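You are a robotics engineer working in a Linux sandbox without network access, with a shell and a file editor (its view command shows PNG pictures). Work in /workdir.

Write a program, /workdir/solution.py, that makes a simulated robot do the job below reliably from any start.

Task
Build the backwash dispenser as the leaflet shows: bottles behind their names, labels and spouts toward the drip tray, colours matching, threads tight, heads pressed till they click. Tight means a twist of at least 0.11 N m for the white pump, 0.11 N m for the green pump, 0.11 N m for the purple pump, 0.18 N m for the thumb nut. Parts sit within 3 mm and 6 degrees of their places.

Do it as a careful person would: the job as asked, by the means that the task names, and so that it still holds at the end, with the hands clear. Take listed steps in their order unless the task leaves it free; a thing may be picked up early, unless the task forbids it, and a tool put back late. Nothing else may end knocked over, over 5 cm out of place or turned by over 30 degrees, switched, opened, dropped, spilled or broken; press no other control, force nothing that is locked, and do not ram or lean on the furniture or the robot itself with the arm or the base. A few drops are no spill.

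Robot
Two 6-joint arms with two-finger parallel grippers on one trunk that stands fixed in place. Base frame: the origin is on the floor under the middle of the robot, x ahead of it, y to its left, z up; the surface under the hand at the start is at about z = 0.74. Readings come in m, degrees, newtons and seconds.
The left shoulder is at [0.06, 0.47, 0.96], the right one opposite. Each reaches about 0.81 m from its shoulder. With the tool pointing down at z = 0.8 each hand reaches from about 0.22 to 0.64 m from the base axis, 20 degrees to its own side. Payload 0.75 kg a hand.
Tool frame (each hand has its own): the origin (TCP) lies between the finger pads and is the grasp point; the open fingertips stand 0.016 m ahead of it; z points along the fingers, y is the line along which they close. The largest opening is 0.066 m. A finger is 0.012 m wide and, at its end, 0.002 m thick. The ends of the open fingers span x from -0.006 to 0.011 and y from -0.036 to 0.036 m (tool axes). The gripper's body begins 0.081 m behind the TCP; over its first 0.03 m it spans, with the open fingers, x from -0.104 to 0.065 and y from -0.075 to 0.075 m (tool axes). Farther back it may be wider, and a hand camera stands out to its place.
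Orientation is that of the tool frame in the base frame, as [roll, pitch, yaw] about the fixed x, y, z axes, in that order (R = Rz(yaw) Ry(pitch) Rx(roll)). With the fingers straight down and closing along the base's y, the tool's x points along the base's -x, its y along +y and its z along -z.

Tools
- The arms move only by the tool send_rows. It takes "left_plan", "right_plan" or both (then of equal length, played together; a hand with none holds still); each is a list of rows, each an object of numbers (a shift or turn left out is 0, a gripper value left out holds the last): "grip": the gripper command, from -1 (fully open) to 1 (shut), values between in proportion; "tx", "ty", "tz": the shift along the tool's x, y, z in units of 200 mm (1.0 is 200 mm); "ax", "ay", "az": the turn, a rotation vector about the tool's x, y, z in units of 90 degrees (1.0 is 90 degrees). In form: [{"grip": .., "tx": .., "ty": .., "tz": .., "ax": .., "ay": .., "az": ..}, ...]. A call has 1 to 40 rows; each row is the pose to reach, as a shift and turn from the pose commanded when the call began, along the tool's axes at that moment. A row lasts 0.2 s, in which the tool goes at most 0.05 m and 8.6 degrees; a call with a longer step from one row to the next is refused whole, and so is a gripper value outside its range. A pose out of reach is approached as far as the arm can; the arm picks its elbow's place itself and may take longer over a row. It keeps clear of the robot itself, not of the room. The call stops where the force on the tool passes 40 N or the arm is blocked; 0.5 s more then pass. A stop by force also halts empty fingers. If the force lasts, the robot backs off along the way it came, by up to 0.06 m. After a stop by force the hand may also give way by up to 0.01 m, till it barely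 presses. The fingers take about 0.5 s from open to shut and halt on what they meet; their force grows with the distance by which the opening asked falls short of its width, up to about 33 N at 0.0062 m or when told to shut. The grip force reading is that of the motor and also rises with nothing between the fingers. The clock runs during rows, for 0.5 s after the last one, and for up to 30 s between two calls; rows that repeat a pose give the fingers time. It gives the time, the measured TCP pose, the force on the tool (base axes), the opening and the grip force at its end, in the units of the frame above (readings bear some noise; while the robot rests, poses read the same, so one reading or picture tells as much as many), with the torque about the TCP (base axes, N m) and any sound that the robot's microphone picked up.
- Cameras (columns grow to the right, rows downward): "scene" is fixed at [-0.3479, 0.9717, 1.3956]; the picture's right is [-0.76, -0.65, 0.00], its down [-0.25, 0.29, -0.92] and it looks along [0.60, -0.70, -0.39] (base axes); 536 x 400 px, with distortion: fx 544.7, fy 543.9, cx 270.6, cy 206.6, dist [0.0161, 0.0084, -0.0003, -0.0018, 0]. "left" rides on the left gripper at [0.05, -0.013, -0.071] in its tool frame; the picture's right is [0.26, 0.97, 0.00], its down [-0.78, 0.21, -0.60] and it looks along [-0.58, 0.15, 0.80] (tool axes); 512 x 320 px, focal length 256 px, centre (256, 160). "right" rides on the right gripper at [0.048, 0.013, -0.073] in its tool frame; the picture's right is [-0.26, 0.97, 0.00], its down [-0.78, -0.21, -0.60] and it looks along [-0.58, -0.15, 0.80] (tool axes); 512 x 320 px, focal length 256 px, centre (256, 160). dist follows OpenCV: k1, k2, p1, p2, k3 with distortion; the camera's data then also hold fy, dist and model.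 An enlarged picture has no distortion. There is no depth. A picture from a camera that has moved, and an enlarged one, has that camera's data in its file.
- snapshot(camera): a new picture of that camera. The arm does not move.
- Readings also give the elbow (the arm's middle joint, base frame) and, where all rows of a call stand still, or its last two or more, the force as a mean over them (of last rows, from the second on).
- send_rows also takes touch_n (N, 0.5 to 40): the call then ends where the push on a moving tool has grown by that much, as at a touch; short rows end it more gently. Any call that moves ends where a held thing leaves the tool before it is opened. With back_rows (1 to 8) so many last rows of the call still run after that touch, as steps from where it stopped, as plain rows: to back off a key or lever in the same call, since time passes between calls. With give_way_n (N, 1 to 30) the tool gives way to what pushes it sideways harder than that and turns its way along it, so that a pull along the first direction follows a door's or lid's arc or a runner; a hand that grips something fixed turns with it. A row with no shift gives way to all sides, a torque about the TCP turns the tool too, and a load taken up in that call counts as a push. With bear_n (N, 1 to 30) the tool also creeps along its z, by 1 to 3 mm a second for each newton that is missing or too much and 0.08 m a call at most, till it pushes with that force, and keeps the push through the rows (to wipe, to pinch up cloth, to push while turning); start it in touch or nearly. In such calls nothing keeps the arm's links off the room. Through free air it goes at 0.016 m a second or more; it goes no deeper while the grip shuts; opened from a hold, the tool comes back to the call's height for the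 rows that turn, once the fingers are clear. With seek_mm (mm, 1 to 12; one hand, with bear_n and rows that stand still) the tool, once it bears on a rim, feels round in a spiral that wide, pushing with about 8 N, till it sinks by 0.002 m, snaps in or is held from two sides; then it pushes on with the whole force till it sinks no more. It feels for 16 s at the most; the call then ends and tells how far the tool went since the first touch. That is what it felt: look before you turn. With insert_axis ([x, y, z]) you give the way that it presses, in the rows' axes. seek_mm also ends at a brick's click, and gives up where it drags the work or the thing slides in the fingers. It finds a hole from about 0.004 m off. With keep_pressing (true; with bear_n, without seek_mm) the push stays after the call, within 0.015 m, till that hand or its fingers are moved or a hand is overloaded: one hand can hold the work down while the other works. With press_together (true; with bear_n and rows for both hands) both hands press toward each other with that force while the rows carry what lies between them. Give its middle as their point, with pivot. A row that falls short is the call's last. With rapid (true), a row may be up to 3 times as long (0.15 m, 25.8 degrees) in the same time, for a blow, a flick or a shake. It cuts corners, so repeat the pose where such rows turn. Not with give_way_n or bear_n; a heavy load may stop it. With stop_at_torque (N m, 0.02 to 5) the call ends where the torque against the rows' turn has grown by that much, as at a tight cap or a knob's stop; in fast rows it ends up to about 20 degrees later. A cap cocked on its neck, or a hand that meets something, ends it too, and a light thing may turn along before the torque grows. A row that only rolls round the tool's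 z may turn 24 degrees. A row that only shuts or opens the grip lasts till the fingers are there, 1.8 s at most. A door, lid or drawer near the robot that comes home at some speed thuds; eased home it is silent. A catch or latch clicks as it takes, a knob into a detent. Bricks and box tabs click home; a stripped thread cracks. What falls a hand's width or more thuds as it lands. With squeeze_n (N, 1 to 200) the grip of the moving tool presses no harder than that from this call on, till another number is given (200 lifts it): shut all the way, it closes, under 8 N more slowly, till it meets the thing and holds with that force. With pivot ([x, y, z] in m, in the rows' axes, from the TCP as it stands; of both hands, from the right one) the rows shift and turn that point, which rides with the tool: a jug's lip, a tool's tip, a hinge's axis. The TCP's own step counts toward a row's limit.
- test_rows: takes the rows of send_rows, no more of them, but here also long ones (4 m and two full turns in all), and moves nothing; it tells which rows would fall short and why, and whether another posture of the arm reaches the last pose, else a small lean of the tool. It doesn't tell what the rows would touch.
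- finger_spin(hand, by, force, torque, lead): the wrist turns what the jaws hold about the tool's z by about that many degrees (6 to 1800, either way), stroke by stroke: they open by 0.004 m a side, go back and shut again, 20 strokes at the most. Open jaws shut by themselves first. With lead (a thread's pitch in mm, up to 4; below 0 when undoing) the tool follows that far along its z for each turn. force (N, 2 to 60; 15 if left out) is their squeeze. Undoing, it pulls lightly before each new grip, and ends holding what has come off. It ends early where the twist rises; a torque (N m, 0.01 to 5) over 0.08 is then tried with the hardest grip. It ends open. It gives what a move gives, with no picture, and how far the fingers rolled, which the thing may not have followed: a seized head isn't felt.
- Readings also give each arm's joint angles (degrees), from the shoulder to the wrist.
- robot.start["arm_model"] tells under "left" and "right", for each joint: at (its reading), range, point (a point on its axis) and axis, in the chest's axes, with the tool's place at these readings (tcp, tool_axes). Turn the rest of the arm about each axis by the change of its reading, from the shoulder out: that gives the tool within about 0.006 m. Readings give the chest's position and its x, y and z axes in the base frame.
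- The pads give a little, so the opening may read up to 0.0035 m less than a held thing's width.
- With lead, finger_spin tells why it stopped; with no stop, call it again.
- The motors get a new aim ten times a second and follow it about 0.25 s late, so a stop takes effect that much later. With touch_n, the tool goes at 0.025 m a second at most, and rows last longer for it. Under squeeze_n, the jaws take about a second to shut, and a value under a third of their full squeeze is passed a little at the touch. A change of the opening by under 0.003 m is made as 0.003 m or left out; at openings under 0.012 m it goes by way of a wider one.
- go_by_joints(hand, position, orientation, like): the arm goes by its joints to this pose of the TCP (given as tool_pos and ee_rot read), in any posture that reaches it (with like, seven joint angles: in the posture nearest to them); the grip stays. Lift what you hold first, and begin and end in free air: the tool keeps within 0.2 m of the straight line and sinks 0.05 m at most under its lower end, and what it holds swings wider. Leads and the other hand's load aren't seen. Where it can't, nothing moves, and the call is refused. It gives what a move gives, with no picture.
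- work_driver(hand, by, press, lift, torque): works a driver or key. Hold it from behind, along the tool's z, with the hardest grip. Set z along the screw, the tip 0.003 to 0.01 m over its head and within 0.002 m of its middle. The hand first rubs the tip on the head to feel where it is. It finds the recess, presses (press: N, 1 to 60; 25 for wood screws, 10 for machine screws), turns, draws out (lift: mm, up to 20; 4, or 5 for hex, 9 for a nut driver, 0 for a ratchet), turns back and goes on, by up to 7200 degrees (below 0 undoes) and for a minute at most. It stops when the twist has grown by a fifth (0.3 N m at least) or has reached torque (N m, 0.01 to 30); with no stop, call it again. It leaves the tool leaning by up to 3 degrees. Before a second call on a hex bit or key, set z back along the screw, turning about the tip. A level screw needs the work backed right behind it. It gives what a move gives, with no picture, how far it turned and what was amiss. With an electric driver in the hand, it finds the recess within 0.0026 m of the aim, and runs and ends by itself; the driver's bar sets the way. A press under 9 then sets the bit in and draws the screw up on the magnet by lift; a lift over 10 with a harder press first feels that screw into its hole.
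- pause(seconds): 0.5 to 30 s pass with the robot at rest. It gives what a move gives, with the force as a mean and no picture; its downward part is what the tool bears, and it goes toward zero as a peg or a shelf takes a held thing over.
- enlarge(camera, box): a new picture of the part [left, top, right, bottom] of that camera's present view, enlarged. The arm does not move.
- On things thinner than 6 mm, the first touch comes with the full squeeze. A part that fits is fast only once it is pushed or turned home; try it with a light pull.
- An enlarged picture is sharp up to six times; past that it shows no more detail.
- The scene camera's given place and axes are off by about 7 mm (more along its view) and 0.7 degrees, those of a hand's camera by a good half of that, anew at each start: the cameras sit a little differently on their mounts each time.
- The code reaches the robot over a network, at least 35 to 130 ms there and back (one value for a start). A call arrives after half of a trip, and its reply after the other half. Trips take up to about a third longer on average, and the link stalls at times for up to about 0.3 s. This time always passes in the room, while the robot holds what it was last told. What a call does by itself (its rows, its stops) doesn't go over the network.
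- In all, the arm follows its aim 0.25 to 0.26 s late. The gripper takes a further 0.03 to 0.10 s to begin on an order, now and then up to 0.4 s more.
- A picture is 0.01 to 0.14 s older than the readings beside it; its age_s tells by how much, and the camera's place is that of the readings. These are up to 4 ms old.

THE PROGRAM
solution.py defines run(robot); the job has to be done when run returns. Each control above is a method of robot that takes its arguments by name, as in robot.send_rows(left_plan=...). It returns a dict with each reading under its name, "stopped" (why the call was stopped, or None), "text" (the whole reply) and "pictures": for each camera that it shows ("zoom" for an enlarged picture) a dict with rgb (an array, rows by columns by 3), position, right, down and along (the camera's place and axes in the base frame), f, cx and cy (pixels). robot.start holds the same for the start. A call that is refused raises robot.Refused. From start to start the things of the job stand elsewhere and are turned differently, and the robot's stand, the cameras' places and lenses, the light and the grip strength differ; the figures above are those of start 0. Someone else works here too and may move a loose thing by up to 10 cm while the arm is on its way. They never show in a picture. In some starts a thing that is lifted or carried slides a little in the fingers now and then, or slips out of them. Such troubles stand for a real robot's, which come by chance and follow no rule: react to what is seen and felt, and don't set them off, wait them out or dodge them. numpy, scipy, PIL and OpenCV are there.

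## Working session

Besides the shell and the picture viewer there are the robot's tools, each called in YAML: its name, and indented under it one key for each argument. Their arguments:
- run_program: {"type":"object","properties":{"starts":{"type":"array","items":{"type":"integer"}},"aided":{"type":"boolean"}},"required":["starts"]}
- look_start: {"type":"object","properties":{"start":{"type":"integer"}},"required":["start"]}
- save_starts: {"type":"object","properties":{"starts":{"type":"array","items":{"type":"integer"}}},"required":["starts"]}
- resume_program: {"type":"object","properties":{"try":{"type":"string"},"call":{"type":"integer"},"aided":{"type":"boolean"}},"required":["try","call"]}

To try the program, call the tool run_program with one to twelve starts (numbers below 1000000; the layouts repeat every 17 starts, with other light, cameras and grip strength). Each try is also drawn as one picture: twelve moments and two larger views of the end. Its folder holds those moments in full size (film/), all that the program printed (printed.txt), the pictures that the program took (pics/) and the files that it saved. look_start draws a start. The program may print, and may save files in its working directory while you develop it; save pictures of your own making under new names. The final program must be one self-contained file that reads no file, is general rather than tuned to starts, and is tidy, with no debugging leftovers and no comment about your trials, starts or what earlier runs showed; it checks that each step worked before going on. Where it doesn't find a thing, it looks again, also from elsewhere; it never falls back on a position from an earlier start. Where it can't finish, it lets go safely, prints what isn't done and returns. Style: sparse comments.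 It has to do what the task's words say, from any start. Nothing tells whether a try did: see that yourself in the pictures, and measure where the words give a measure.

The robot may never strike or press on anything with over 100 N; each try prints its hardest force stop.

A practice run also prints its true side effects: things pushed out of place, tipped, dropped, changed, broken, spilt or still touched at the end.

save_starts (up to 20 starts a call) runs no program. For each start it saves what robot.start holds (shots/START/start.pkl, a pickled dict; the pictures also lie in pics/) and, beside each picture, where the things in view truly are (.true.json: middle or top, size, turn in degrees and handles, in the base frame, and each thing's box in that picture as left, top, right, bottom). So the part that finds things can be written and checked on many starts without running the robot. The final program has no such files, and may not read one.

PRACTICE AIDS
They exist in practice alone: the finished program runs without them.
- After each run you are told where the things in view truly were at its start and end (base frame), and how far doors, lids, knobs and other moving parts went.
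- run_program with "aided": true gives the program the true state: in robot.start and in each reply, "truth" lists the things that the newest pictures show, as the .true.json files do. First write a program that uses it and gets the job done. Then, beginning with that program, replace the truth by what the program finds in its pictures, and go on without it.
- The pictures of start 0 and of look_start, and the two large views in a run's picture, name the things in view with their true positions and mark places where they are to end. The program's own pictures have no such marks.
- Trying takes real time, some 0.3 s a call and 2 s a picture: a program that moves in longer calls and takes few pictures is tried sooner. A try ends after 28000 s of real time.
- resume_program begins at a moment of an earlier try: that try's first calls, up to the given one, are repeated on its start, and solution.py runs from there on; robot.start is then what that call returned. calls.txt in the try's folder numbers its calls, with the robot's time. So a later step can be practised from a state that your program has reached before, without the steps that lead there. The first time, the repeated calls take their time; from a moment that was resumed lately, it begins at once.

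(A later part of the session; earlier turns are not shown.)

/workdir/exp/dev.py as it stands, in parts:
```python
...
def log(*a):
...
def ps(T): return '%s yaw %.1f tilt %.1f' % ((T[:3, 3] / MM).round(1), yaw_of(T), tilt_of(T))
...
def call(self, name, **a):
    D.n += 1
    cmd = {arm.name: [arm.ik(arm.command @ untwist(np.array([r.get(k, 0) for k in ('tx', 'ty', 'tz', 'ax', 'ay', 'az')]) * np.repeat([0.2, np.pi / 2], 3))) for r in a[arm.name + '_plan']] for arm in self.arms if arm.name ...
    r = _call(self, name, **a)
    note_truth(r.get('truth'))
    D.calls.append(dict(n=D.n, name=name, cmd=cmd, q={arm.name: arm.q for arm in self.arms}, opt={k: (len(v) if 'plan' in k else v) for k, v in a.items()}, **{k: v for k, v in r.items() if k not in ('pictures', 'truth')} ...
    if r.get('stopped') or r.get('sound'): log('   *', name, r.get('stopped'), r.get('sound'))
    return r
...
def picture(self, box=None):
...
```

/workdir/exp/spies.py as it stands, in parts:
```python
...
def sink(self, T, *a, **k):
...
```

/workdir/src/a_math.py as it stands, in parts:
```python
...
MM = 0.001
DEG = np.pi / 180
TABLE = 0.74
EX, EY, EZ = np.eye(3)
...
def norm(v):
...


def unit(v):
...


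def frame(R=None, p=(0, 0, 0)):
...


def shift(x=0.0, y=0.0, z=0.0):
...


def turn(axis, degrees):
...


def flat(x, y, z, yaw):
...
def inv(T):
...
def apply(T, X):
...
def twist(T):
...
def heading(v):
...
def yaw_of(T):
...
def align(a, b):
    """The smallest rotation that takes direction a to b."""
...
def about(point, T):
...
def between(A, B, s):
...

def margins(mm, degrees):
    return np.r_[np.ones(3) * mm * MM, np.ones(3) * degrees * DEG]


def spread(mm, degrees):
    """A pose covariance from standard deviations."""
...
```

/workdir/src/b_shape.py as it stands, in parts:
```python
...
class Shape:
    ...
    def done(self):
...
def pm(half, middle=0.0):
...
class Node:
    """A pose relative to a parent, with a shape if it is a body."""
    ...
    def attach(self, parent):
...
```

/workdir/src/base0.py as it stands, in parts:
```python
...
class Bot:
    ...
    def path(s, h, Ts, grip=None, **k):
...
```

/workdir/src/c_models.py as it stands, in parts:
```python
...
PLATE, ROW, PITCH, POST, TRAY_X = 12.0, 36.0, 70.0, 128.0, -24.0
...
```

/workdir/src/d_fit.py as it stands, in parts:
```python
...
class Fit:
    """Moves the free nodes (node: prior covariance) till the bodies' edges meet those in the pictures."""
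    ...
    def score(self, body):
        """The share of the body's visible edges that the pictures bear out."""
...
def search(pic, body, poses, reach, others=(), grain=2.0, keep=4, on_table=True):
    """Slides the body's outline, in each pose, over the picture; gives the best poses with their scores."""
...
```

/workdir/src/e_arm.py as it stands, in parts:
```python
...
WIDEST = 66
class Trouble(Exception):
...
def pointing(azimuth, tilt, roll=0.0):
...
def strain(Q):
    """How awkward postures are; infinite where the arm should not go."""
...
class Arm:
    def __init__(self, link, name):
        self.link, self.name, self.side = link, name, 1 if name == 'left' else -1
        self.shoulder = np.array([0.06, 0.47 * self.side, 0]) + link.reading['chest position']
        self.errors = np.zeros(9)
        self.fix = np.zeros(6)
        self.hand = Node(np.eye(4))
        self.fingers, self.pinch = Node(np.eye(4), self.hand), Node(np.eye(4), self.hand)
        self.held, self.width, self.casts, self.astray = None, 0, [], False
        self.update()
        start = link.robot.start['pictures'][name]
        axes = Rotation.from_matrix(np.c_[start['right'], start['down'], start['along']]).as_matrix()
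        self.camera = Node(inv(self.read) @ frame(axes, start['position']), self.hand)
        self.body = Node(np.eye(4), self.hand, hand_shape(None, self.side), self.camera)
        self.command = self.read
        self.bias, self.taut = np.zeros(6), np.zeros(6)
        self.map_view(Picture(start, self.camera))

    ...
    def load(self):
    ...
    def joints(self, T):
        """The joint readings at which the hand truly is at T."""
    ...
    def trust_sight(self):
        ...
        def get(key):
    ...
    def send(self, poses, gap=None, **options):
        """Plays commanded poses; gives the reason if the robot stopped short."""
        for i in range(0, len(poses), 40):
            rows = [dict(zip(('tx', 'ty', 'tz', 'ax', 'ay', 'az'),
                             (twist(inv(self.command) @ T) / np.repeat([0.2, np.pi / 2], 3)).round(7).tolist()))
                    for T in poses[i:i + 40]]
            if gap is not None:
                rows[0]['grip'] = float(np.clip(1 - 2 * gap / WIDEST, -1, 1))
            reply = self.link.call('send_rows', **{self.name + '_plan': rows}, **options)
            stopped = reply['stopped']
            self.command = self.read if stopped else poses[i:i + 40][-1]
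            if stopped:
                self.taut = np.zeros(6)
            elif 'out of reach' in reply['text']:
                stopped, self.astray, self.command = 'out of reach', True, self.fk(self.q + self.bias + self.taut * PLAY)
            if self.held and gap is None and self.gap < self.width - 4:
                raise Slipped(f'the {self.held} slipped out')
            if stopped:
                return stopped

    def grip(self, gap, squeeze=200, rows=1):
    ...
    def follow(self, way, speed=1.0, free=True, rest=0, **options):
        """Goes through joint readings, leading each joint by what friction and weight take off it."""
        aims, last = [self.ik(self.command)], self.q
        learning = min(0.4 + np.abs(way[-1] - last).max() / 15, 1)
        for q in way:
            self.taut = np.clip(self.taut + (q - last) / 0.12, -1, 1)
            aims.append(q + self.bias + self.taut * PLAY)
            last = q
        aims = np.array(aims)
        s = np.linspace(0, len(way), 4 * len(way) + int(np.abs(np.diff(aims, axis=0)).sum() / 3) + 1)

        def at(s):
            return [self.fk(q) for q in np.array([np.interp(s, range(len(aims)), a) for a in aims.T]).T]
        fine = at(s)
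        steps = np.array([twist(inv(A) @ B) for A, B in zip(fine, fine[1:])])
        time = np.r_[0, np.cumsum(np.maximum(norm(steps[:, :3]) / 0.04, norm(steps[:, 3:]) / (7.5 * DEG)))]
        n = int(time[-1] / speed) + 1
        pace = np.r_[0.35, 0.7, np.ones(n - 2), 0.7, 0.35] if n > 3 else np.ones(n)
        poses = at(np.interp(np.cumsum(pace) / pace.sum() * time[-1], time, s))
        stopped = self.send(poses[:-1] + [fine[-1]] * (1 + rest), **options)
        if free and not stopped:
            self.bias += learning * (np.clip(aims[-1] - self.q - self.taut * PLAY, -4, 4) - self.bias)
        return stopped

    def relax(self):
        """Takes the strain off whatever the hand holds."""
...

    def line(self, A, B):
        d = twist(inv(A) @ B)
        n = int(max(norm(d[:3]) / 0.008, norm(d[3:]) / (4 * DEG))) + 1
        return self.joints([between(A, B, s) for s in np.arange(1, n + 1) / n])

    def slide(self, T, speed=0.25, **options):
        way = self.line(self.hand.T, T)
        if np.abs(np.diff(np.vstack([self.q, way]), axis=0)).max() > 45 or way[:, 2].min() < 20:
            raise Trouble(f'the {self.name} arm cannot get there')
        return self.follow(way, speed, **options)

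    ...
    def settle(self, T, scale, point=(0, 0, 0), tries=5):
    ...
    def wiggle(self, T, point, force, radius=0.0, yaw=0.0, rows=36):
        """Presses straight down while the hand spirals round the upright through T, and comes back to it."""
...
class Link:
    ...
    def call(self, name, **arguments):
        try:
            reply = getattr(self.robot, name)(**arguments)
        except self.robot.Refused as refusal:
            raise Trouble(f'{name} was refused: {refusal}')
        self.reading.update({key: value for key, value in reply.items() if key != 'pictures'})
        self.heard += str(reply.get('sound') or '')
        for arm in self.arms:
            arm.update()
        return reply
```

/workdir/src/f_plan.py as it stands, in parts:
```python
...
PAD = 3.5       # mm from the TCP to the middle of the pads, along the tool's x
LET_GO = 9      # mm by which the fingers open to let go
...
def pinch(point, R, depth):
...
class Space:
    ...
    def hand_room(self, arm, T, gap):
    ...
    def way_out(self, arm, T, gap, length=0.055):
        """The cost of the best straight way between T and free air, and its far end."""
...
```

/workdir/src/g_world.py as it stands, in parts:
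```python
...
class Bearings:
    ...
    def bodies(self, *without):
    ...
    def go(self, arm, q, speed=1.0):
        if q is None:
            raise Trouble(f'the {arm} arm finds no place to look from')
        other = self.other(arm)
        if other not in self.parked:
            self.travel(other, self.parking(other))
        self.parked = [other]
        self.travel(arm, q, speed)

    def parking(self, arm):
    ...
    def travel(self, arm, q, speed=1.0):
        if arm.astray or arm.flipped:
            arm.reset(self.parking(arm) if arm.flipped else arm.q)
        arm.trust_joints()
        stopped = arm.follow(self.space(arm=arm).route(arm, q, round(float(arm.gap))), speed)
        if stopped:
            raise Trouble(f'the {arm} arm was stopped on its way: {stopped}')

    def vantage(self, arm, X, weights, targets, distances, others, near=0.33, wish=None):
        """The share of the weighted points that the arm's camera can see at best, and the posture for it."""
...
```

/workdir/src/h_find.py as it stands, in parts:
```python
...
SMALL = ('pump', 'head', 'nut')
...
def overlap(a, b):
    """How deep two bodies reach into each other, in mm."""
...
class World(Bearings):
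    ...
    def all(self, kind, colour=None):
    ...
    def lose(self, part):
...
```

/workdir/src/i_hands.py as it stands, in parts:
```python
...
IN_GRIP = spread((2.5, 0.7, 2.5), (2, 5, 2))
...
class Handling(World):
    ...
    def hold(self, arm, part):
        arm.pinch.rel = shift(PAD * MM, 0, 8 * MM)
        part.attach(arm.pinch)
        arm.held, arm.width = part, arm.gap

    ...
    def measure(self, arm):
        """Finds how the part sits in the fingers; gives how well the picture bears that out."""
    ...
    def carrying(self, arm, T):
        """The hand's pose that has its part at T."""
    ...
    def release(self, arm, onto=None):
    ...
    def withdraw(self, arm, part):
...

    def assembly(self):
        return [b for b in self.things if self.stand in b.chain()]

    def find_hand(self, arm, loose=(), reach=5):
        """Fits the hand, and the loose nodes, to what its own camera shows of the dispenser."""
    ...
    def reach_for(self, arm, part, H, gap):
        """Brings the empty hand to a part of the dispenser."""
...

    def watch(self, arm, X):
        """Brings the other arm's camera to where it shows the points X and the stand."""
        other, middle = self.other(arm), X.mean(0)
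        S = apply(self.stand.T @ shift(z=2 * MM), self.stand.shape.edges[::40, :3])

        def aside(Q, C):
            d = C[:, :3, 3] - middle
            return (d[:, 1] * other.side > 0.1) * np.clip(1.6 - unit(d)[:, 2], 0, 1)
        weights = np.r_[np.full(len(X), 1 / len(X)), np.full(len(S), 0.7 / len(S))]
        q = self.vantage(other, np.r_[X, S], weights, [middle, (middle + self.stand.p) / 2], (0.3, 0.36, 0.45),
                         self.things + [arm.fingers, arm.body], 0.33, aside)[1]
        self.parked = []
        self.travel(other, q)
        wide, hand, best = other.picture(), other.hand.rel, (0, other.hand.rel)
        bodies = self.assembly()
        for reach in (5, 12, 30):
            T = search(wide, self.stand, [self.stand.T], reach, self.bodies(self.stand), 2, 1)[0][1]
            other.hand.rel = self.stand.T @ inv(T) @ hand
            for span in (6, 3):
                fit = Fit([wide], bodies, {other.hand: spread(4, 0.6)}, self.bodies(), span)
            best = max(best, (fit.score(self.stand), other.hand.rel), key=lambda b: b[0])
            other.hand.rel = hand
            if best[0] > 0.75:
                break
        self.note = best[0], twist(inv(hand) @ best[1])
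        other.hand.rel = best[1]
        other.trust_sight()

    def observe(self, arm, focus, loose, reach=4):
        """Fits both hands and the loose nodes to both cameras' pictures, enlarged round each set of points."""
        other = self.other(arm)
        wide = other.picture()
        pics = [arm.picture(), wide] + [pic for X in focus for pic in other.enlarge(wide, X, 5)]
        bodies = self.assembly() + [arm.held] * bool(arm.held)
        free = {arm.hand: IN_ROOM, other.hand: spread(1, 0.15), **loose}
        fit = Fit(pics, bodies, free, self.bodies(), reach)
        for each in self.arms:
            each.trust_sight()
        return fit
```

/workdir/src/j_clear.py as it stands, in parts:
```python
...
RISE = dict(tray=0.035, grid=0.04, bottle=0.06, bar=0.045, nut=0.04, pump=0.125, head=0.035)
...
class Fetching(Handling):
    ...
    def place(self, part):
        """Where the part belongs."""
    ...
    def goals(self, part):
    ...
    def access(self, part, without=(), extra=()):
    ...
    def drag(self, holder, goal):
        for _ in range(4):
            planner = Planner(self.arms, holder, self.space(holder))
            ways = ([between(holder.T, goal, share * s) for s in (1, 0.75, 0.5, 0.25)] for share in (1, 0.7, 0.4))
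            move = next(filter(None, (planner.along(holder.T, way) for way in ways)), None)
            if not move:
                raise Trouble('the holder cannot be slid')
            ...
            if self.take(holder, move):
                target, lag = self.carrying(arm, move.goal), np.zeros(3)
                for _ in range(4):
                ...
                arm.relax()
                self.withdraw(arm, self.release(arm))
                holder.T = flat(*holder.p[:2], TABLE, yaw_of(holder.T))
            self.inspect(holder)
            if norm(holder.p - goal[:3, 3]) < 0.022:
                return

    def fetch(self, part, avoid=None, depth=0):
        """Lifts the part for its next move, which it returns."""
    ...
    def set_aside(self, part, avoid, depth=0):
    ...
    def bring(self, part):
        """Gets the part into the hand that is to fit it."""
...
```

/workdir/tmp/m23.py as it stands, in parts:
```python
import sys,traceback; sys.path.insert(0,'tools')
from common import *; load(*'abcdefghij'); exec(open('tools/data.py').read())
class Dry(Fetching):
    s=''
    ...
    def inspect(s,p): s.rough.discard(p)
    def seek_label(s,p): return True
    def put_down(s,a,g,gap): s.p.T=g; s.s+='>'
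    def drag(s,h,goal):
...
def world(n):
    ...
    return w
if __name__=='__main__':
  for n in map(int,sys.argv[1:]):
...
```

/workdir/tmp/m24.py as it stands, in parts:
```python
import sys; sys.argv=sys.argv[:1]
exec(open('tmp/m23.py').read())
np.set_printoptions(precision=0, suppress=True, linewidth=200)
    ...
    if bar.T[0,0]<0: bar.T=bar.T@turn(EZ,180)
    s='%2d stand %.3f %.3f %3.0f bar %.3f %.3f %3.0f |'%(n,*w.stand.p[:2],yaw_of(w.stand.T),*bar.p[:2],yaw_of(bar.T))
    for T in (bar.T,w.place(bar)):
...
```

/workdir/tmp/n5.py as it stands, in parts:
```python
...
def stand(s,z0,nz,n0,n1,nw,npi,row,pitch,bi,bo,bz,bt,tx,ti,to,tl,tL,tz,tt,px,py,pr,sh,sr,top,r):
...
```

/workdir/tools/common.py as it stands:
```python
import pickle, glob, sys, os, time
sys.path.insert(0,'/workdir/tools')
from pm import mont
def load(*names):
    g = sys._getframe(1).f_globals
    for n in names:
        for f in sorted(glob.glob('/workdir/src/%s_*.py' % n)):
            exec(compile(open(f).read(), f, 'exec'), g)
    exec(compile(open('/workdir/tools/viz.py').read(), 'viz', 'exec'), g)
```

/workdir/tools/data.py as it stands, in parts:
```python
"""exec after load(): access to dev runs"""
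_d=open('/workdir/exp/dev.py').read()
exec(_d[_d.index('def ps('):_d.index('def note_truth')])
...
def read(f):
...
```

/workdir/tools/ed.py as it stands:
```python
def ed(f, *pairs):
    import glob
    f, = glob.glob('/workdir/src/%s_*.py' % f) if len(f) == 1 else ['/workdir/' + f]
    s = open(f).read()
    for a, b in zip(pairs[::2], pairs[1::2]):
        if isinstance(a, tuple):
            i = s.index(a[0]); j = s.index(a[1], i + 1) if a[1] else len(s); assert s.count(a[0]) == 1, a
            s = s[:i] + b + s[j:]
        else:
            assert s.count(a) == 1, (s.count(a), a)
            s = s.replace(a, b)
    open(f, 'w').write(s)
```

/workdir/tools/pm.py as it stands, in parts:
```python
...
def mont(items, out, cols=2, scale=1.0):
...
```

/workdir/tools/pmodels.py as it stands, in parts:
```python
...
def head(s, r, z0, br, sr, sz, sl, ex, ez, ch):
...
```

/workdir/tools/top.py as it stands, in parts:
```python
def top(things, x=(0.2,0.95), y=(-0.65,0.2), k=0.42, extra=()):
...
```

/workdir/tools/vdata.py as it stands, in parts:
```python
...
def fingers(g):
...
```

```bash
cd /workdir && cp -r src tmp/src_before29 && cat > tmp/p1.py <<'EOF'
from ed import ed
ed('e', """        for i in range(0, len(poses), 40):
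            rows =""", """        poses = [T for A, B in zip([self.command] + poses, poses) for T in steps(A, B, 48, 8.3)]
        for i in range(0, len(poses), 40):
            rows =""",
"""        steps = np.array([twist(inv(A) @ B) for A, B in zip(fine, fine[1:])])
        time = np.r_[0, np.cumsum(np.maximum(norm(steps[:, :3]) / 0.04, norm(steps[:, 3:]) / (7.5 * DEG)))]""",
"""        d = np.array([twist(inv(A) @ B) for A, B in zip(fine, fine[1:])])
        time = np.r_[0, np.cumsum(np.maximum(norm(d[:, :3]) / 0.04, norm(d[:, 3:]) / (7.5 * DEG)))]""",
("    def line(self, A, B):", "    def slide("), "",
"way = self.line(self.hand.T, T)", "way = self.joints(steps(self.hand.T, T, 8, 4))",
"reply.get('sound')", "reply.get('heard')",
"self.held, self.width, self.casts, self.astray = None, 0, [], False", "self.held, self.origin, self.width, self.casts, self.astray = None, None, 0, [], False")
ed('a', """def margins(""", '''def steps(A, B, mm, degrees):
    d = twist(inv(A) @ B)
    n = int(max(norm(d[:3]) / (mm * MM), norm(d[3:]) / (degrees * DEG))) + 1
    return [between(A, B, k / n) for k in range(1, n)] + [B]


def margins(''')
ed('exp/dev.py', "r.get('sound'): log('   *', name, r.get('stopped'), r.get('sound'))", "r.get('heard'): log('   *', name, (r.get('stopped') or '')[:90], r.get('heard'))")
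ed('i', "arm.held, arm.width = part, arm.gap", "arm.held, arm.origin, arm.width = part, part.T, arm.gap",
("    def watch(", "    def observe("), '''    def find_stand(self, arm):
        """Fits the hand to the dispenser from afar; where the joints disagree by much, the stand has moved."""
        wide, hand, best = arm.picture(), arm.hand.rel, (0, arm.hand.rel)
        for reach, turns in ((5, 0), (12, 1), (30, 4), (110, 12)):
            poses = [self.stand.T @ turn(EZ, 2 * k) for k in range(-turns, turns + 1)]
            for _, T in search(wide, self.stand, poses, reach, self.bodies(self.stand), 2 + reach / 40, 1 + (reach > 5)):
                arm.hand.rel = self.stand.T @ inv(T) @ hand
                for span in (6, 3):
                    fit = Fit([wide], self.assembly(), {arm.hand: spread(4, 0.6)}, self.bodies(), span)
                best = max(best, (fit.score(self.stand), arm.hand.rel), key=lambda b: b[0])
                arm.hand.rel = hand
            if best[0] > 0.75:
                break
        moved = hand @ inv(best[1]) @ self.stand.T
        self.note = best[0], twist(inv(self.stand.T) @ moved)
        if best[0] < 0.6:
            return False
        arm.hand.rel = best[1]
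        ends = np.array([(0, y * MM, 0) for y in pm(POST)])
        if norm((apply(moved, ends) - apply(self.stand.T, ends))[:, :2]).max() > 6 * MM:
            self.stand.T = flat(*moved[:2, 3], TABLE, yaw_of(moved))
            arm.hand.rel = self.stand.T @ inv(moved) @ hand
        arm.trust_sight()
        return True

    def watch(self, arm, X):
        """Brings the other arm's camera to where it shows the points X and the stand."""
        other, middle, been = self.other(arm), X.mean(0), []
        S = apply(self.stand.T @ shift(z=2 * MM), self.stand.shape.edges[::40, :3])
        weights = np.r_[np.full(len(X), 1 / len(X)), np.full(len(S), 0.7 / len(S))]

        def aside(Q, C):
            d = C[:, :3, 3] - middle
            new = np.all([norm(C[:, :3, 3] - p) > 0.08 for p in been], axis=0)
            return new * (d[:, 1] * other.side > 0.1) * np.clip(1.6 - unit(d)[:, 2], 0, 1)
        self.parked = []
        for _ in range(3):
            self.travel(other, self.vantage(other, np.r_[X, S], weights, [middle, (middle + self.stand.p) / 2],
                                            (0.3, 0.36, 0.45), self.things + [arm.fingers, arm.body], 0.33, aside)[1])
            if self.find_stand(other):
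                return
            been.append(other.camera.p)
        raise Trouble('the stand is not where it was')

''',
"    def assembly(self):", '''    def haul(self, arm, step):
        """Slides what the hand grips along the table, leading the arm by as much as it lags."""
        target, lead = shift(*step[:2]) @ arm.hand.T, np.zeros(2)
        for _ in range(5):
            stopped = arm.slide(shift(*lead) @ target, 0.12, free=False)
            short = (target[:3, 3] - arm.hand.p)[:2]
            if stopped or norm(short) < 4 * MM:
                break
            lead = np.clip(lead + 0.9 * short, -0.04, 0.04)
        arm.relax()

    def assembly(self):''')
ed('g', """        if q is None:
            raise Trouble(f'the {arm} arm finds no place to look from')
        other = self.other(arm)""", "        other = self.other(arm)",
"""        if arm.astray or arm.flipped:""", """        if q is None:
            raise Trouble(f'the {arm} arm finds no place to look from')
        if arm.astray or arm.flipped:""")
ed('j', ("                target, lag = self.carrying", "                self.withdraw(arm, self.release(arm))"), "                self.haul(arm, move.goal[:3, 3] - holder.p)\n",
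"""            if norm(holder.p - goal[:3, 3]) < 0.022:
                return
""", """            if norm(holder.p - goal[:3, 3]) < 0.022:
                return
        raise Trouble('the holder does not slide')
""")
EOF
PYTHONPATH=tools python tmp/p1.py && rm src/k_job.py && cat > src/k_fit.py <<'EOF'


# ---------------------------------------------------------------- fitting parts

# How far over its seat a part meets the rim and is past it (mm), and how nearly square it has to be (degrees).
ENTRY = dict(tray=(6.3, 4.6, (0.6, 1.2, 0.4)), grid=(14, 8, (0.7, 1.5, 0.3)), bottle=(9.5, 4.5, (1, 1, 1)),
             bar=(28, 8, (0.5, 1.2, 0.2)), nut=(12, 10, (1, 1, 5)), pump=(14, 10.5, (1, 1, 5)), head=(11, 9, (1, 1, 1)))
BENEATH = dict(grid='tray', pump='bottle', head='pump')
# For threaded parts: height, width and depth of the grasp (mm), the squeeze to tighten with and the twist to reach.
THREADED = dict(nut=(12, 27, 9, 200, 0.21), pump=(12, 33.4, 8, 25, 0.18))
WRIST_FRICTION = 0.08


class Fitting(Fetching):
    def off(self, part, goal=None):
        """How far the part is from a pose, else from its place, in that pose's axes, in mm and degrees."""
        offsets = [twist(inv(T) @ part.T) / margins(1, 1) for T in (self.goals(part) if goal is None else [goal])]
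        return min(offsets, key=lambda d: abs(d[5]))

    def seated(self, part, height=2.0):
        return (np.abs(self.off(part)) < (2.9, 2.9, height, 4, 4, 5.1)).all()

    def seat(self, part, goal):
        """The part's goal as a node that rides on what the part is to sit on."""
        base = self.all(BENEATH[part.kind], part.colour)[0] if part.kind in BENEATH else self.stand
        play = (0, 0) if base is self.stand else (base.p - self.place(base)[:3, 3])[:2]
        return Node(inv(base.T) @ shift(*play) @ goal, base)

    def sight(self, arm, part, seat, reach=3):
        X = np.r_[apply(part.T, part.shape.corners), apply(seat.T, part.shape.corners * (1.3, 1.1, 0.1))]
        loose = {arm.pinch: IN_GRIP} if arm.held else {part: spread(2, (2, 2, 0.01 if part.kind in THREADED else 2))}
        if seat.parent is not self.stand:
            loose[seat.parent] = spread((0.5, 0.5, 0.05), 0.02)
        return self.observe(arm, [X], loose, reach).score(part)

    def hover(self, arm, part, seat):
        self.go(arm, arm.joints(self.carrying(arm, shift(z=RISE[part.kind]) @ seat.T)), 0.7)
        self.measure(arm)
        self.watch(arm, np.vstack([apply(T, part.shape.corners * (1.2, 1.1, 1)) for T in (part.T, shift(z=0.02) @ seat.T)]))
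        self.sight(arm, part, seat, 7)

    def enter(self, arm, part, seat):
        """Lowers the held part past the rim of its seat."""
        entry, inside, degrees = ENTRY[part.kind]
        scale = margins((0.7, 0.7, 2), degrees)

        def over(height):
            return self.carrying(arm, shift(z=height * MM) @ seat.T)
        if part.kind == 'pump':
            arm.settle(over(RISE['pump'] / MM), margins((2, 2, 5), 2), apply(arm.load, -0.1 * EZ), 2)
            arm.slide(over(55), 0.15)
            self.sight(arm, part, seat)
        for attempt in range(6):
            arm.slide(over(entry + 9), 0.12)
            self.sight(arm, part, seat)
            for radius in (1.6, 2.2 + 0.3 * attempt):
                if not arm.sink(over(0), scale, arm.load[:3, 3]) and self.off(part, seat.T)[2] > inside:
                    arm.wiggle(over(0), arm.load[:3, 3], 3, radius, 0.4)
            self.sight(arm, part, seat)
            if self.off(part, seat.T)[2] < inside:
                return
            arm.slide(over(entry + 16), 0.12)
        raise Trouble(f'the {part} does not go in')

    def install(self, part):
        move = self.bring(part)
        arm, seat = move.arm, self.seat(part, move.goal)
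        self.hover(arm, part, seat)
        self.link.heard = ''
        self.enter(arm, part, seat)
        if part.kind in THREADED:
            H = arm.hand.T
            self.swing(arm, shift(z=-2 * MM) @ H, part.p, 0, self.arc(arm, H, part, self.space(part, arm=arm), 4)[0], free=False)
        if part.kind == 'head':
            self.press(arm, self.carrying(arm, seat.T), arm.load[:3, 3], (16, 24))
        arm.relax()
        self.withdraw(arm, self.release(arm, self.stand))
        self.sight(arm, part, seat, 4)
        if not self.seated(part, ENTRY[part.kind][1] if part.kind in SMALL else 2):
            part.attach(None)
            raise Trouble(f'the {part} does not sit right')

    def clicked(self):
        return 'snap' in self.link.heard or 'click' in self.link.heard

    def press(self, arm, H, point, forces):
        for force in forces:
            if not self.clicked():
                arm.wiggle(H, point, force, rows=5)

    def push_home(self, head):
        """Presses a head that has not clicked yet with the shut fingers."""
        if not self.clicked():
            arm, G, arc = self.wrench(self.all('pump', head.colour)[0])
            H = shift(*head.p) @ pinch((0, 0, 23), turn(EZ, -arc / 2) @ frame(G), 16)
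            self.reach_for(arm, head, H, 0)
            arm.settle(H, margins(1.5, 3), tries=2)
            self.press(arm, H, (PAD * MM, 0, 16 * MM), (22, 30, 38))
            arm.slide(shift(z=0.03) @ H)
            arm.grip(WIDEST)
            self.find_hand(arm, {head: spread((0.5, 0.5, 5), 1)}, 9)
        if not self.clicked():
            raise Trouble(f'the {head} does not click')

    def arc(self, arm, H, part, space, limit):
        """How far the hand can go round the part from H, clockwise and the other way."""
        turns = np.arange(-75, 76, 5)
        poses = [about(part.p, turn(EZ, a)) @ H for a in turns]
        Q = arm.joints(poses)
        ends = []
        for step in (-1, 1):
            k = len(turns) // 2
            while (0 <= k + step < len(turns) and strain(Q[k + step]) < limit and np.abs(Q[k + step] - Q[k]).max() < 15
                   and space.hand_room(arm, poses[k + step], int(THREADED[part.kind][1] + LET_GO)) > 2.5):
                k += step
            ends.append(turns[k])
        return ends

    def swing(self, arm, H, axis, start, end, speed=1.0, **options):
        turns = np.linspace(start, end, int(abs(end - start) / 4) + 2)[1:]
        return arm.follow(arm.joints([about(axis, turn(EZ, a)) @ H for a in turns]), speed, **options)

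    def wrench(self, part):
        """The arm, the grasp and the length of the best stroke for turning the part."""
        z, _, depth = THREADED[part.kind][:3]
        space, best = self.space(part, *self.all('head', part.colour)), (0, None, None, 0)
        for arm, lean, aside in itertools.product(self.arms, range(0, 76, 5), (-30, 0, 30)):
            G = pinch((0, 0, z), pointing(heading(part.p - arm.shoulder) + aside, lean), depth)
            H = shift(*self.place(part)[:3, 3]) @ G
            for limit in (1.5, 3, 5) if strain(arm.joints(H)) < 4 else ():
                lo, hi = self.arc(arm, H, part, space, limit)
                merit = (hi - lo) ** 0.5 / (1 + (lean / 80) ** 2 + limit / 12)
                best = max(best, (merit, arm, turn(EZ, hi) @ G, hi - lo), key=lambda b: b[0])
        if best[3] < 15:
            raise Trouble(f'there is no room to turn the {part}')
        return best[1:]

    def screw(self, part):
        """Runs the part down its thread with a light grip, then tightens it till it has stopped the hand three times."""
        arm, G, arc = self.wrench(part)
        _, width, _, squeeze, torque = THREADED[part.kind]
        gap, turned, firm = int(width + LET_GO), 0, 0

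        def stroke(squeeze, length, speed, torque):
            self.find_hand(arm, {part: spread((0.2, 0.2, 1), 0.01)})
            H = shift(*part.p) @ G
            arm.settle(H, margins(1.5, 2), tries=2)
            arm.grip(0, squeeze)
            if abs(arm.gap - width) > 4:
                raise Trouble(f'the fingers miss the {part}')
            stopped = self.swing(arm, shift(z=-MM) @ H, part.p, 0, -length, speed, free=False, stop_at_torque=torque)
            felt, went = arm.torque[2] - WRIST_FRICTION, yaw_of(arm.hand.T @ inv(H))
            self.note = squeeze, bool(stopped), round(felt, 2), round(went), self.off(part)[:3], arm.gap
            self.noted()
            arm.grip(gap)
            self.swing(arm, H, part.p, went, 0)
            return 'torque' in (stopped or '') or felt > torque + 0.03
        self.reach_for(arm, part, shift(*part.p) @ G, gap)
        while firm < 3:
            turned += arc
            if turned > 4000:
                raise Trouble(f'the {part} does not get tight')
            if stroke(10, arc, 1, 0.08):
                firm = 0
                for k in range(6):
                    if firm < 3 and k - firm < 3:
                        firm += stroke(squeeze, min(arc, 30), 0.25, torque)
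        self.withdraw(arm, part)
        if not self.seated(part, 1.5):
            raise Trouble(f'the {part} is tight but not down')

    def noted(self):
        pass
EOF
cat > src/l_job.py <<'EOF'


# ---------------------------------------------------------------- the job

HANDY = 0.55        # with the stand farther off than this, the arms are nearly stretched at the pumps
MOST_TOW = 0.04


class Job(Fitting):
    def post_grasp(self, arm, step):
        post = apply(self.stand.T, (ROW * MM, arm.side * POST * MM, 0.05))
        here, there, best = self.space(), self.space(*self.assembly()), (np.inf, None)
        for aside, lean in itertools.product(range(-40, 41, 10), range(45, 81, 5)):
            H = shift(*post) @ pinch((0, 0, 0), pointing(heading(post - arm.shoulder) + aside, lean), 6)
            cost = here.way_out(arm, H, 28)[0] + there.way_out(arm, shift(*step) @ H, 28)[0] + abs(aside) / 100
            best = min(best, (cost, H), key=lambda b: b[0])
        return best[1]

    def tow(self):
        """Draws a far stand a few centimetres nearer, post by post."""
        distance = min(self.bench[0, 3] - HANDY + 0.015, MOST_TOW)
        while distance > 0.015:
            goal = Node(shift(-distance) @ self.bench, None, self.stand.shape)
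            hit = [b for b in self.things if b not in self.assembly() and overlap(b, goal) > -6]
            if all(b.kind in SMALL for b in hit):
                break
            distance -= 0.005
        else:
            return
        for part in hit:
            self.set_aside(part, [goal])
        for arm in self.arms * 2:
            post, pivot = [np.array([ROW, side * POST, 0]) * MM for side in (arm.side, -arm.side)]
            step = apply(goal.T, post) - apply(self.stand.T, post)
            H = self.post_grasp(arm, step) if step[0] < -0.012 else None
            if H is not None:
                self.reach_for(arm, None, H, 28)
                arm.settle(H, margins(1.5, 2), tries=3)
                arm.grip(0)
                if arm.gap > 8:
                    start, post, pivot = arm.hand.p, *apply(self.stand.T, [post, pivot])
                    self.haul(arm, step)
                    went = (arm.hand.p - start) * (1, 1, 0)
                    self.stand.T = shift(*went) @ about(post, align(post - pivot, post + went - pivot)) @ self.stand.T
                arm.grip(28, rows=2)
                self.withdraw(arm, None)
                self.watch(arm, apply(self.stand.T, self.stand.shape.corners))

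    def return_holder(self):
        for holder in self.all('holder') if self.holder_home is not None else ():
            self.inspect(holder)
            if norm(holder.p - self.holder_home[:3, 3]) > 0.025:
                self.drag(holder, self.holder_home)

    def free_hand(self, arm):
        """After a trouble: puts back what the hand still holds, and backs off."""
        part = arm.held
        if part and arm.gap < arm.width - 4:
            self.lose(self.release(arm))
        elif part and part.kind != 'holder':
            if norm((part.p - self.place(part)[:3, 3])[:2]) < 0.03:
                arm.slide(shift(z=max(RISE[part.kind] - self.off(part)[2] * MM, 0.005)) @ arm.hand.T, 0.15)
            return self.put_down(arm, arm.origin)
        elif part:
            self.rough.add(self.release(arm))
        elif arm.gap < WIDEST - 3:
            arm.grip(arm.gap + LET_GO, rows=2)
        if arm.gap < WIDEST - 3 or self.space().hand_room(arm, arm.hand.T, WIDEST) < 10:
            self.withdraw(arm, part)

    def persist(self, step, *arguments):
        """Does a step, and does it again after a trouble; tells whether it got done."""
        for _ in range(4):
            try:
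                step(*arguments)
                return True
            except Trouble as trouble:
                print(f'Trouble: {trouble}.')
            for arm in self.arms:
                try:
                    self.free_hand(arm)
                except Trouble as trouble:
                    print(f'Trouble: {trouble}.')
        return False

    def agenda(self):
        """The steps in the leaflet's order."""
        yield 'finding the parts', self.explore
        yield 'clearing the stand', self.clear_stand
        for kind in RISE:
            parts = sorted(self.all(kind), key=lambda part: kind in SMALL and part.colour != 'green')
            for part in parts:
                yield f'fitting the {part}', self.install, part
                if kind == 'pump':
                    yield f'tightening the {part}', self.screw, part
                if kind == 'head':
                    yield f'pressing the {part} home', self.push_home, part
            if kind == 'bottle':
                yield 'drawing the stand within reach', self.tow
            for part in parts if kind == 'nut' else ():
                yield 'tightening a nut', self.screw, part

    def review(self):
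        """Looks the finished dispenser over."""
        arm = self.arms[0]
        self.go(arm, self.parking(arm))
        self.watch(arm, np.vstack([apply(b.T, b.shape.corners) for b in self.assembly() if b.kind in SMALL]))
        for part in self.assembly()[1:]:
            if part.kind in SMALL:
                self.sight(arm, part, self.seat(part, self.place(part)))
            if not self.seated(part):
                print(f'Not done: the {part} is off its place.')

    def rest(self):
        for arm in self.arms:
            self.go(arm, self.parking(arm))

    def build(self):
        for name, *step in self.agenda():
            if not self.persist(*step):
                print(f'Not done: {name}, and the steps after it.')
                break
        else:
            self.persist(self.review)
        if not self.persist(self.return_holder):
            print('Not done: putting the holder back.')
        self.persist(self.rest)


def run(robot):
    cv2.setNumThreads(1)
    Job(robot).build()
EOF
cat > tmp/m25.py <<'EOF'
import sys,traceback; sys.path.insert(0,'tools')
src=open('tmp/m23.py').read().replace("load(*'abcdefghij')","load(*'abcdefghijkl')").replace('Dry(Fetching)','Dry(Job)').replace('a,g,gap)','a,g)')
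exec(src[:src.index("if __name__")])
def tow(s):
    d=min(s.bench[0,3]-HANDY+.015,MOST_TOW)
    while d>.015:
        goal=Node(shift(-d)@s.bench,None,s.stand.shape); hit=[b for b in s.things if b not in s.assembly() and overlap(b,goal)>-6]
        if all(b.kind in SMALL for b in hit): break
        s.s+=' x%s'%hit; d-=.005
    else: return
    for p in hit: s.set_aside(p,[goal])
    s.s+=' TOW%.0f%s'%(d/MM,''.join('!' for a in s.arms if s.post_grasp(a,np.array([-d,0,0])) is None)); s.stand.T=goal.T
for n in map(int,sys.argv[1:]):
    w=world(n); t0=time.time(); w.s='%.3f %.3f'%tuple(w.stand.p[:2])
    for name,step,*a in list(w.agenda())[1:]:
        try:
            if step==w.install:
                try: w.bring(*a)
                finally: a[0].T=w.place(*a); a[0].attach(w.stand)
            elif step==w.screw: r=w.wrench(*a); w.s+=' <%s%d>'%(r[0].name[0],r[2])
            elif step==w.tow: tow(w)
            elif step==w.clear_stand: step()
        except Trouble as e: w.s+=' [%s]'%e
    w.return_holder()
    print(n,w.s,'%.0fs'%(time.time()-t0),flush=True)
EOF
(python tmp/m25.py 0 2 4 6 8 10 12 14 16 > tmp/o1.txt 2>&1 & python tmp/m25.py 1 3 5 7 9 11 13 15 > tmp/o2.txt 2>&1; wait); sort -n tmp/o1.txt tmp/o2.txt
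```

```text
0 0.598 -0.007 pug:R6> tr:R8> bog:L7> TOW40 ba:L17> <l110> <r110> pug:R2 <r55> pup:R2 <r80> puw:R5 <l80>>> 27s
1 0.593 0.103 pug:L4> tr:L6 TOW40 ba:L3> <l150> <r60> pug:L2 <l100> DRAG139(3) pup:R10> pup:L2 <l50> puw:R2> puw:L2 <l130>>>> DRAG-139(2) 32s
2 0.574 0.024 tr:L7 gr:L5> TOW39 ba:L13> <l130> <r120> pug:R2 <l80> DRAG-180(9) pup:R3> pup:R2 <r90> puw:R2> puw:L2 <l110>>>> DRAG180(6) 36s
3 0.529 -0.031 tr:R5 ba:L6> ba:R5> puw:R2> <l110> <r150> pug:R2 <r80> puw:L2 <l80> pup:R3> pup:R1 <r120>> 25s
4 0.534 -0.030 tr:R5 gr:L5> [the bar cannot be picked up]> <l100> <r150> pug:R3 <r80> puw:R3 <l80> DRAG-137(1) pup:R3 <r120> heg:R5> DRAG137(1) 18s
5 0.541 0.039 tr:L5 ba:L7> <l140> <r100> [the green pump is out of reach] <l80> puw:R2> puw:L2 <l110> pup:R2 <r70>> 17s
6 0.492 -0.033 ba:L4> <l140> <r150> DRAG-120(1) pug:R4 <r100> pup:R2 <r140> puw:R5> puw:L2 <l110> DRAG120(1) 14s
7 0.538 -0.000 tr:R6> ba:L9 <l120> <r120> pug:L2 <l60> puw:R2> puw:L2 <l90> DRAG-200(5) pup:R2 <r100>>> DRAG200(5) 25s
8 0.557 0.077 puw:R4> tr:L6 TOW22 ba:L3> <l150> <r70> pug:R4 <l100> puw:L2 <l140> DRAG-139(2) pup:R9> pup:R2 <r55>>>> DRAG139(2) 24s
9 0.550 0.051 tr:L6 TOW15 ba:L7> <l140> <r110> pug:R3 <l80> puw:R3> puw:L1 <l120> DRAG-140(1) pup:R2 <r80>>>> DRAG140(1) 26s
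10 0.549 0.050 puw:R3> tr:L5 bop:L5 ba:L5> <l140> <r90> pug:R4 <l80> DRAG-237(6)(9)(18) pup:R2 <r60> puw:L1 <l110>>> DRAG237(None) 15s
11 0.577 -0.073 tr:R6 bow:L5>> TOW40 ba:L7> ba:R5 pup:R2>> <l100> <r150> pug:R1 <r100> pup:R2 <r130> DRAG-200(8) puw:R7> puw:R2 <l60>> DRAG200(8) 33s
12 0.588 0.084 tr:L6> TOW40 ba:L4> <l150> <r70> pug:R2> pug:L2 <l100> DRAG60(1) pup:R12> pup:L2 <r55> puw:R2> puw:L2 <l130>>> DRAG-60(1) 39s
13 0.541 0.069 pug:R4> ba:L3> DRAG59(1) puw:R2> DRAG-196(7) nu:R8 <l150> <r80> pug:R4 <l90> pup:R2 <r55> puw:L1 <l130>>>> DRAG137(5) 27s
14 0.575 0.023 tr:R7> TOW40 ba:L3> pup:R2> DRAG-218(7)(7) <l150> <r110> pug:R3 <l80> pup:R2 <r80> puw:R2> puw:L2 <l110>>> DRAG218(7)(4) 30s
15 0.532 0.005 pup:R2> tr:L6> [the bar cannot be picked up]> DRAG-140(3) nu:R5 <l120> <r130> pug:R6 <l55> pup:R2 <r100> puw:R3> puw:L2 <l100>>> DRAG140(3) 42s
16 0.528 0.013 tr:R7> ba:L5 <l130> <r120>> DRAG-120(3) pug:R5> pug:L2 <l80> pup:R2 <r90> puw:R2> puw:L2 <l110>> DRAG120(2) 29s
```

```bash
cd /workdir && sed -i 's/a,g,gap)/a,g)/' tmp/m23.py && python tmp/m24.py; cat tools/top.py
```

```text
 0 stand 0.598 -0.007   3 bar 0.675 0.359   7 |  inf(-20)  1.1(20)  inf(-20)  0.8(20) |  inf(-20)  inf(-20)  inf(-20)  6.3(60) |
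 1 stand 0.593 0.103   3 bar 0.610 0.434   5 |  0.0(10)  0.0(-20)  0.0( 5)  0.0(-20) |  2.3(60)  0.3(60)  1.1(60)  0.1(60) |
 2 stand 0.574 0.024  -3 bar 0.640 0.352  -3 |  3.8(10)  0.0(15)  3.7( 5)  0.0( 5) |  inf(-20)  5.4(55)  inf(-20)  2.7(55) |
 3 stand 0.529 -0.031  -3 bar 0.575 0.285  -7 |  0.0(-5)  0.0(-20)  0.0(-15)  0.0(-20) |  5.5(65)  1.8(60)  2.6(65)  0.5(60) |
 4 stand 0.534 -0.030  -7 bar 0.623 0.281 -20 |  inf(-20)  0.2(-5)  inf(-20)  0.2(-10) |  inf(-20)  inf(-20)  inf(-20)  3.2(55) |
 5 stand 0.541 0.039   3 bar 0.630 0.371  -0 |  1.1(15)  0.0(-10)  1.1(10)  0.0(-15) |  0.0(65)  0.0(50)  0.0(60)  0.0(40) |
 6 stand 0.492 -0.033   2 bar 0.527 0.307  -2 |  0.0(-20)  0.0(-20)  0.0(-20)  0.0(-20) |  0.0(60)  0.0(50)  0.0(50)  0.0(40) |
 7 stand 0.538 -0.000  -1 bar 0.598 0.349  -1 |  0.0( 5)  0.0(-20)  0.0(-5)  0.0(-20) |  2.1(65)  0.3(60)  0.8(65)  0.0(60) |
 8 stand 0.557 0.077   7 bar 0.548 0.397  12 |  0.0(-20)  0.0(-20)  0.0(-20)  0.0(-20) |  0.0(55)  0.0(40)  0.0(50)  0.0(30) |
 9 stand 0.550 0.051  -2 bar 0.616 0.378  -1 |  0.2(15)  0.0(-20)  0.2(10)  0.0(-20) |  1.3(60)  0.1(60)  0.5(60)  0.0(60) |
10 stand 0.549 0.050   2 bar 0.578 0.407  -8 |  0.0(-20)  0.0(-20)  0.0(-20)  0.0(-20) |  0.1(65)  0.0(55)  0.0(60)  0.0(45) |
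11 stand 0.577 -0.073   3 bar 0.603 0.299   5 |  0.0(15)  0.0(-10)  0.0( 5)  0.0(-20) |  inf(-20)  inf(-20)  inf(-20)  inf(-20) |
12 stand 0.588 0.084   5 bar 0.649 0.402  11 |  1.0(25)  0.0( 5)  0.8(25)  0.0( 0) |  1.3(65)  0.1(60)  0.5(60)  0.0(60) |
13 stand 0.541 0.069   3 bar 0.566 0.418   2 |  0.0(-20)  0.0(-20)  0.0(-20)  0.0(-20) |  0.0(60)  0.0(40)  0.0(50)  0.0(30) |
14 stand 0.575 0.023   7 bar 0.585 0.385  16 |  0.0(-15)  0.0(-20)  0.0(-20)  0.0(-20) |  1.5(65)  0.2(60)  0.4(65)  0.0(60) |
15 stand 0.532 0.005  -5 bar 0.668 0.342  -5 |  inf(-20)  3.0( 5)  inf(-20)  2.9( 5) |  4.0(65)  0.8(55)  2.1(60)  0.3(60) |
16 stand 0.528 0.013   0 bar 0.586 0.357  -1 |  0.0(-20)  0.0(-20)  0.0(-20)  0.0(-20) |  0.2(65)  0.0(55)  0.0(65)  0.0(45) |
def top(things, x=(0.2,0.95), y=(-0.65,0.2), k=0.42, extra=()):
    im=np.full((int((x[1]-x[0])*1000*k),int((y[1]-y[0])*1000*k),3),235,np.uint8)
    px=lambda X:np.c_[(y[1]-X[:,1])*1000*k,(x[1]-X[:,0])*1000*k]
    for r in (.6,.7):
        for s in(1,-1): cv2.circle(im,tuple(px(np.array([[.06,.47*s]]))[0].astype(int).tolist()),int(r*1000*k),(190,190,255),1)
    H=[(apply(b.T,h),b) for b in list(things)+list(extra) for h in b.shape.hulls]
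    for X,b in sorted(H,key=lambda h:h[0][:,2].max()):
        kind=getattr(b,'kind','')
        c=dict(white=(255,255,255),green=(60,180,60),purple=(160,90,220)).get(b.colour) or dict(nut=(220,170,0),holder=(190,130,60),leaflet=(200,200,200),stand=(90,90,90),tray=(40,40,40)).get(kind,(120,120,160))
        P=cv2.convexHull((px(X)*8).astype(np.int32))
        if kind and not(kind=='holder' and X[:,2].min()>.8): cv2.fillConvexPoly(im,P,c,cv2.LINE_AA,3)
        cv2.polylines(im,[P],True,(0,0,0) if kind else (255,0,0),1,cv2.LINE_AA,3)
    return im
```

```bash
cd /workdir && cat > tmp/m26.py <<'EOF'
import sys; A=sys.argv[1:]; sys.argv=sys.argv[:1]
exec(open('tmp/m25.py').read()); exec(open('tools/top.py').read())
ims=[]
for n in map(int,A):
    w=world(n); ims.append((str(n),top(w.things,y=(-.65,.6),k=.5)))
    for p in w.all('pump'):
        c,h=w.access(p,w.loose())
        if c>4: print(n,p,ps(p.T),c,h and [a.joints(h.T).round() for a in w.arms])
mont(ims,'tmp/a.png',2)
EOF
python tmp/m26.py 5 10; grep "green pump" runs/024_start39/out.txt | head -3 | cut -c1-250
```

```text
5 green pump [656.5  62.2 753.1] yaw -74.0 tilt 86.9 inf None
[4] plan ==== green pump left cost 20.9 relay grasp [-10.8   1.9 -94. ] yaw -10.0 tilt 45.0 lean 49/50 q [-17.  64.  55. -63.  50.  83.] [ 33.  32. 135. -67.  55. 152.]
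[6] track (True, green pump, '0.79 17', '[ 2.54 -0.85  0.87] mm [-0.17  1.75 -0.  ] deg', '[ 0.01 -0.   -0.19] mm [ 0. -0.  0.] deg')
[8] track (True, green pump, '0.86 28', '[-0.23  0.43  7.19] mm [-0.06 -0.1   0.  ] deg', '[ 0.01 -0.   -0.05] mm [0. 0. 0.] deg')
```

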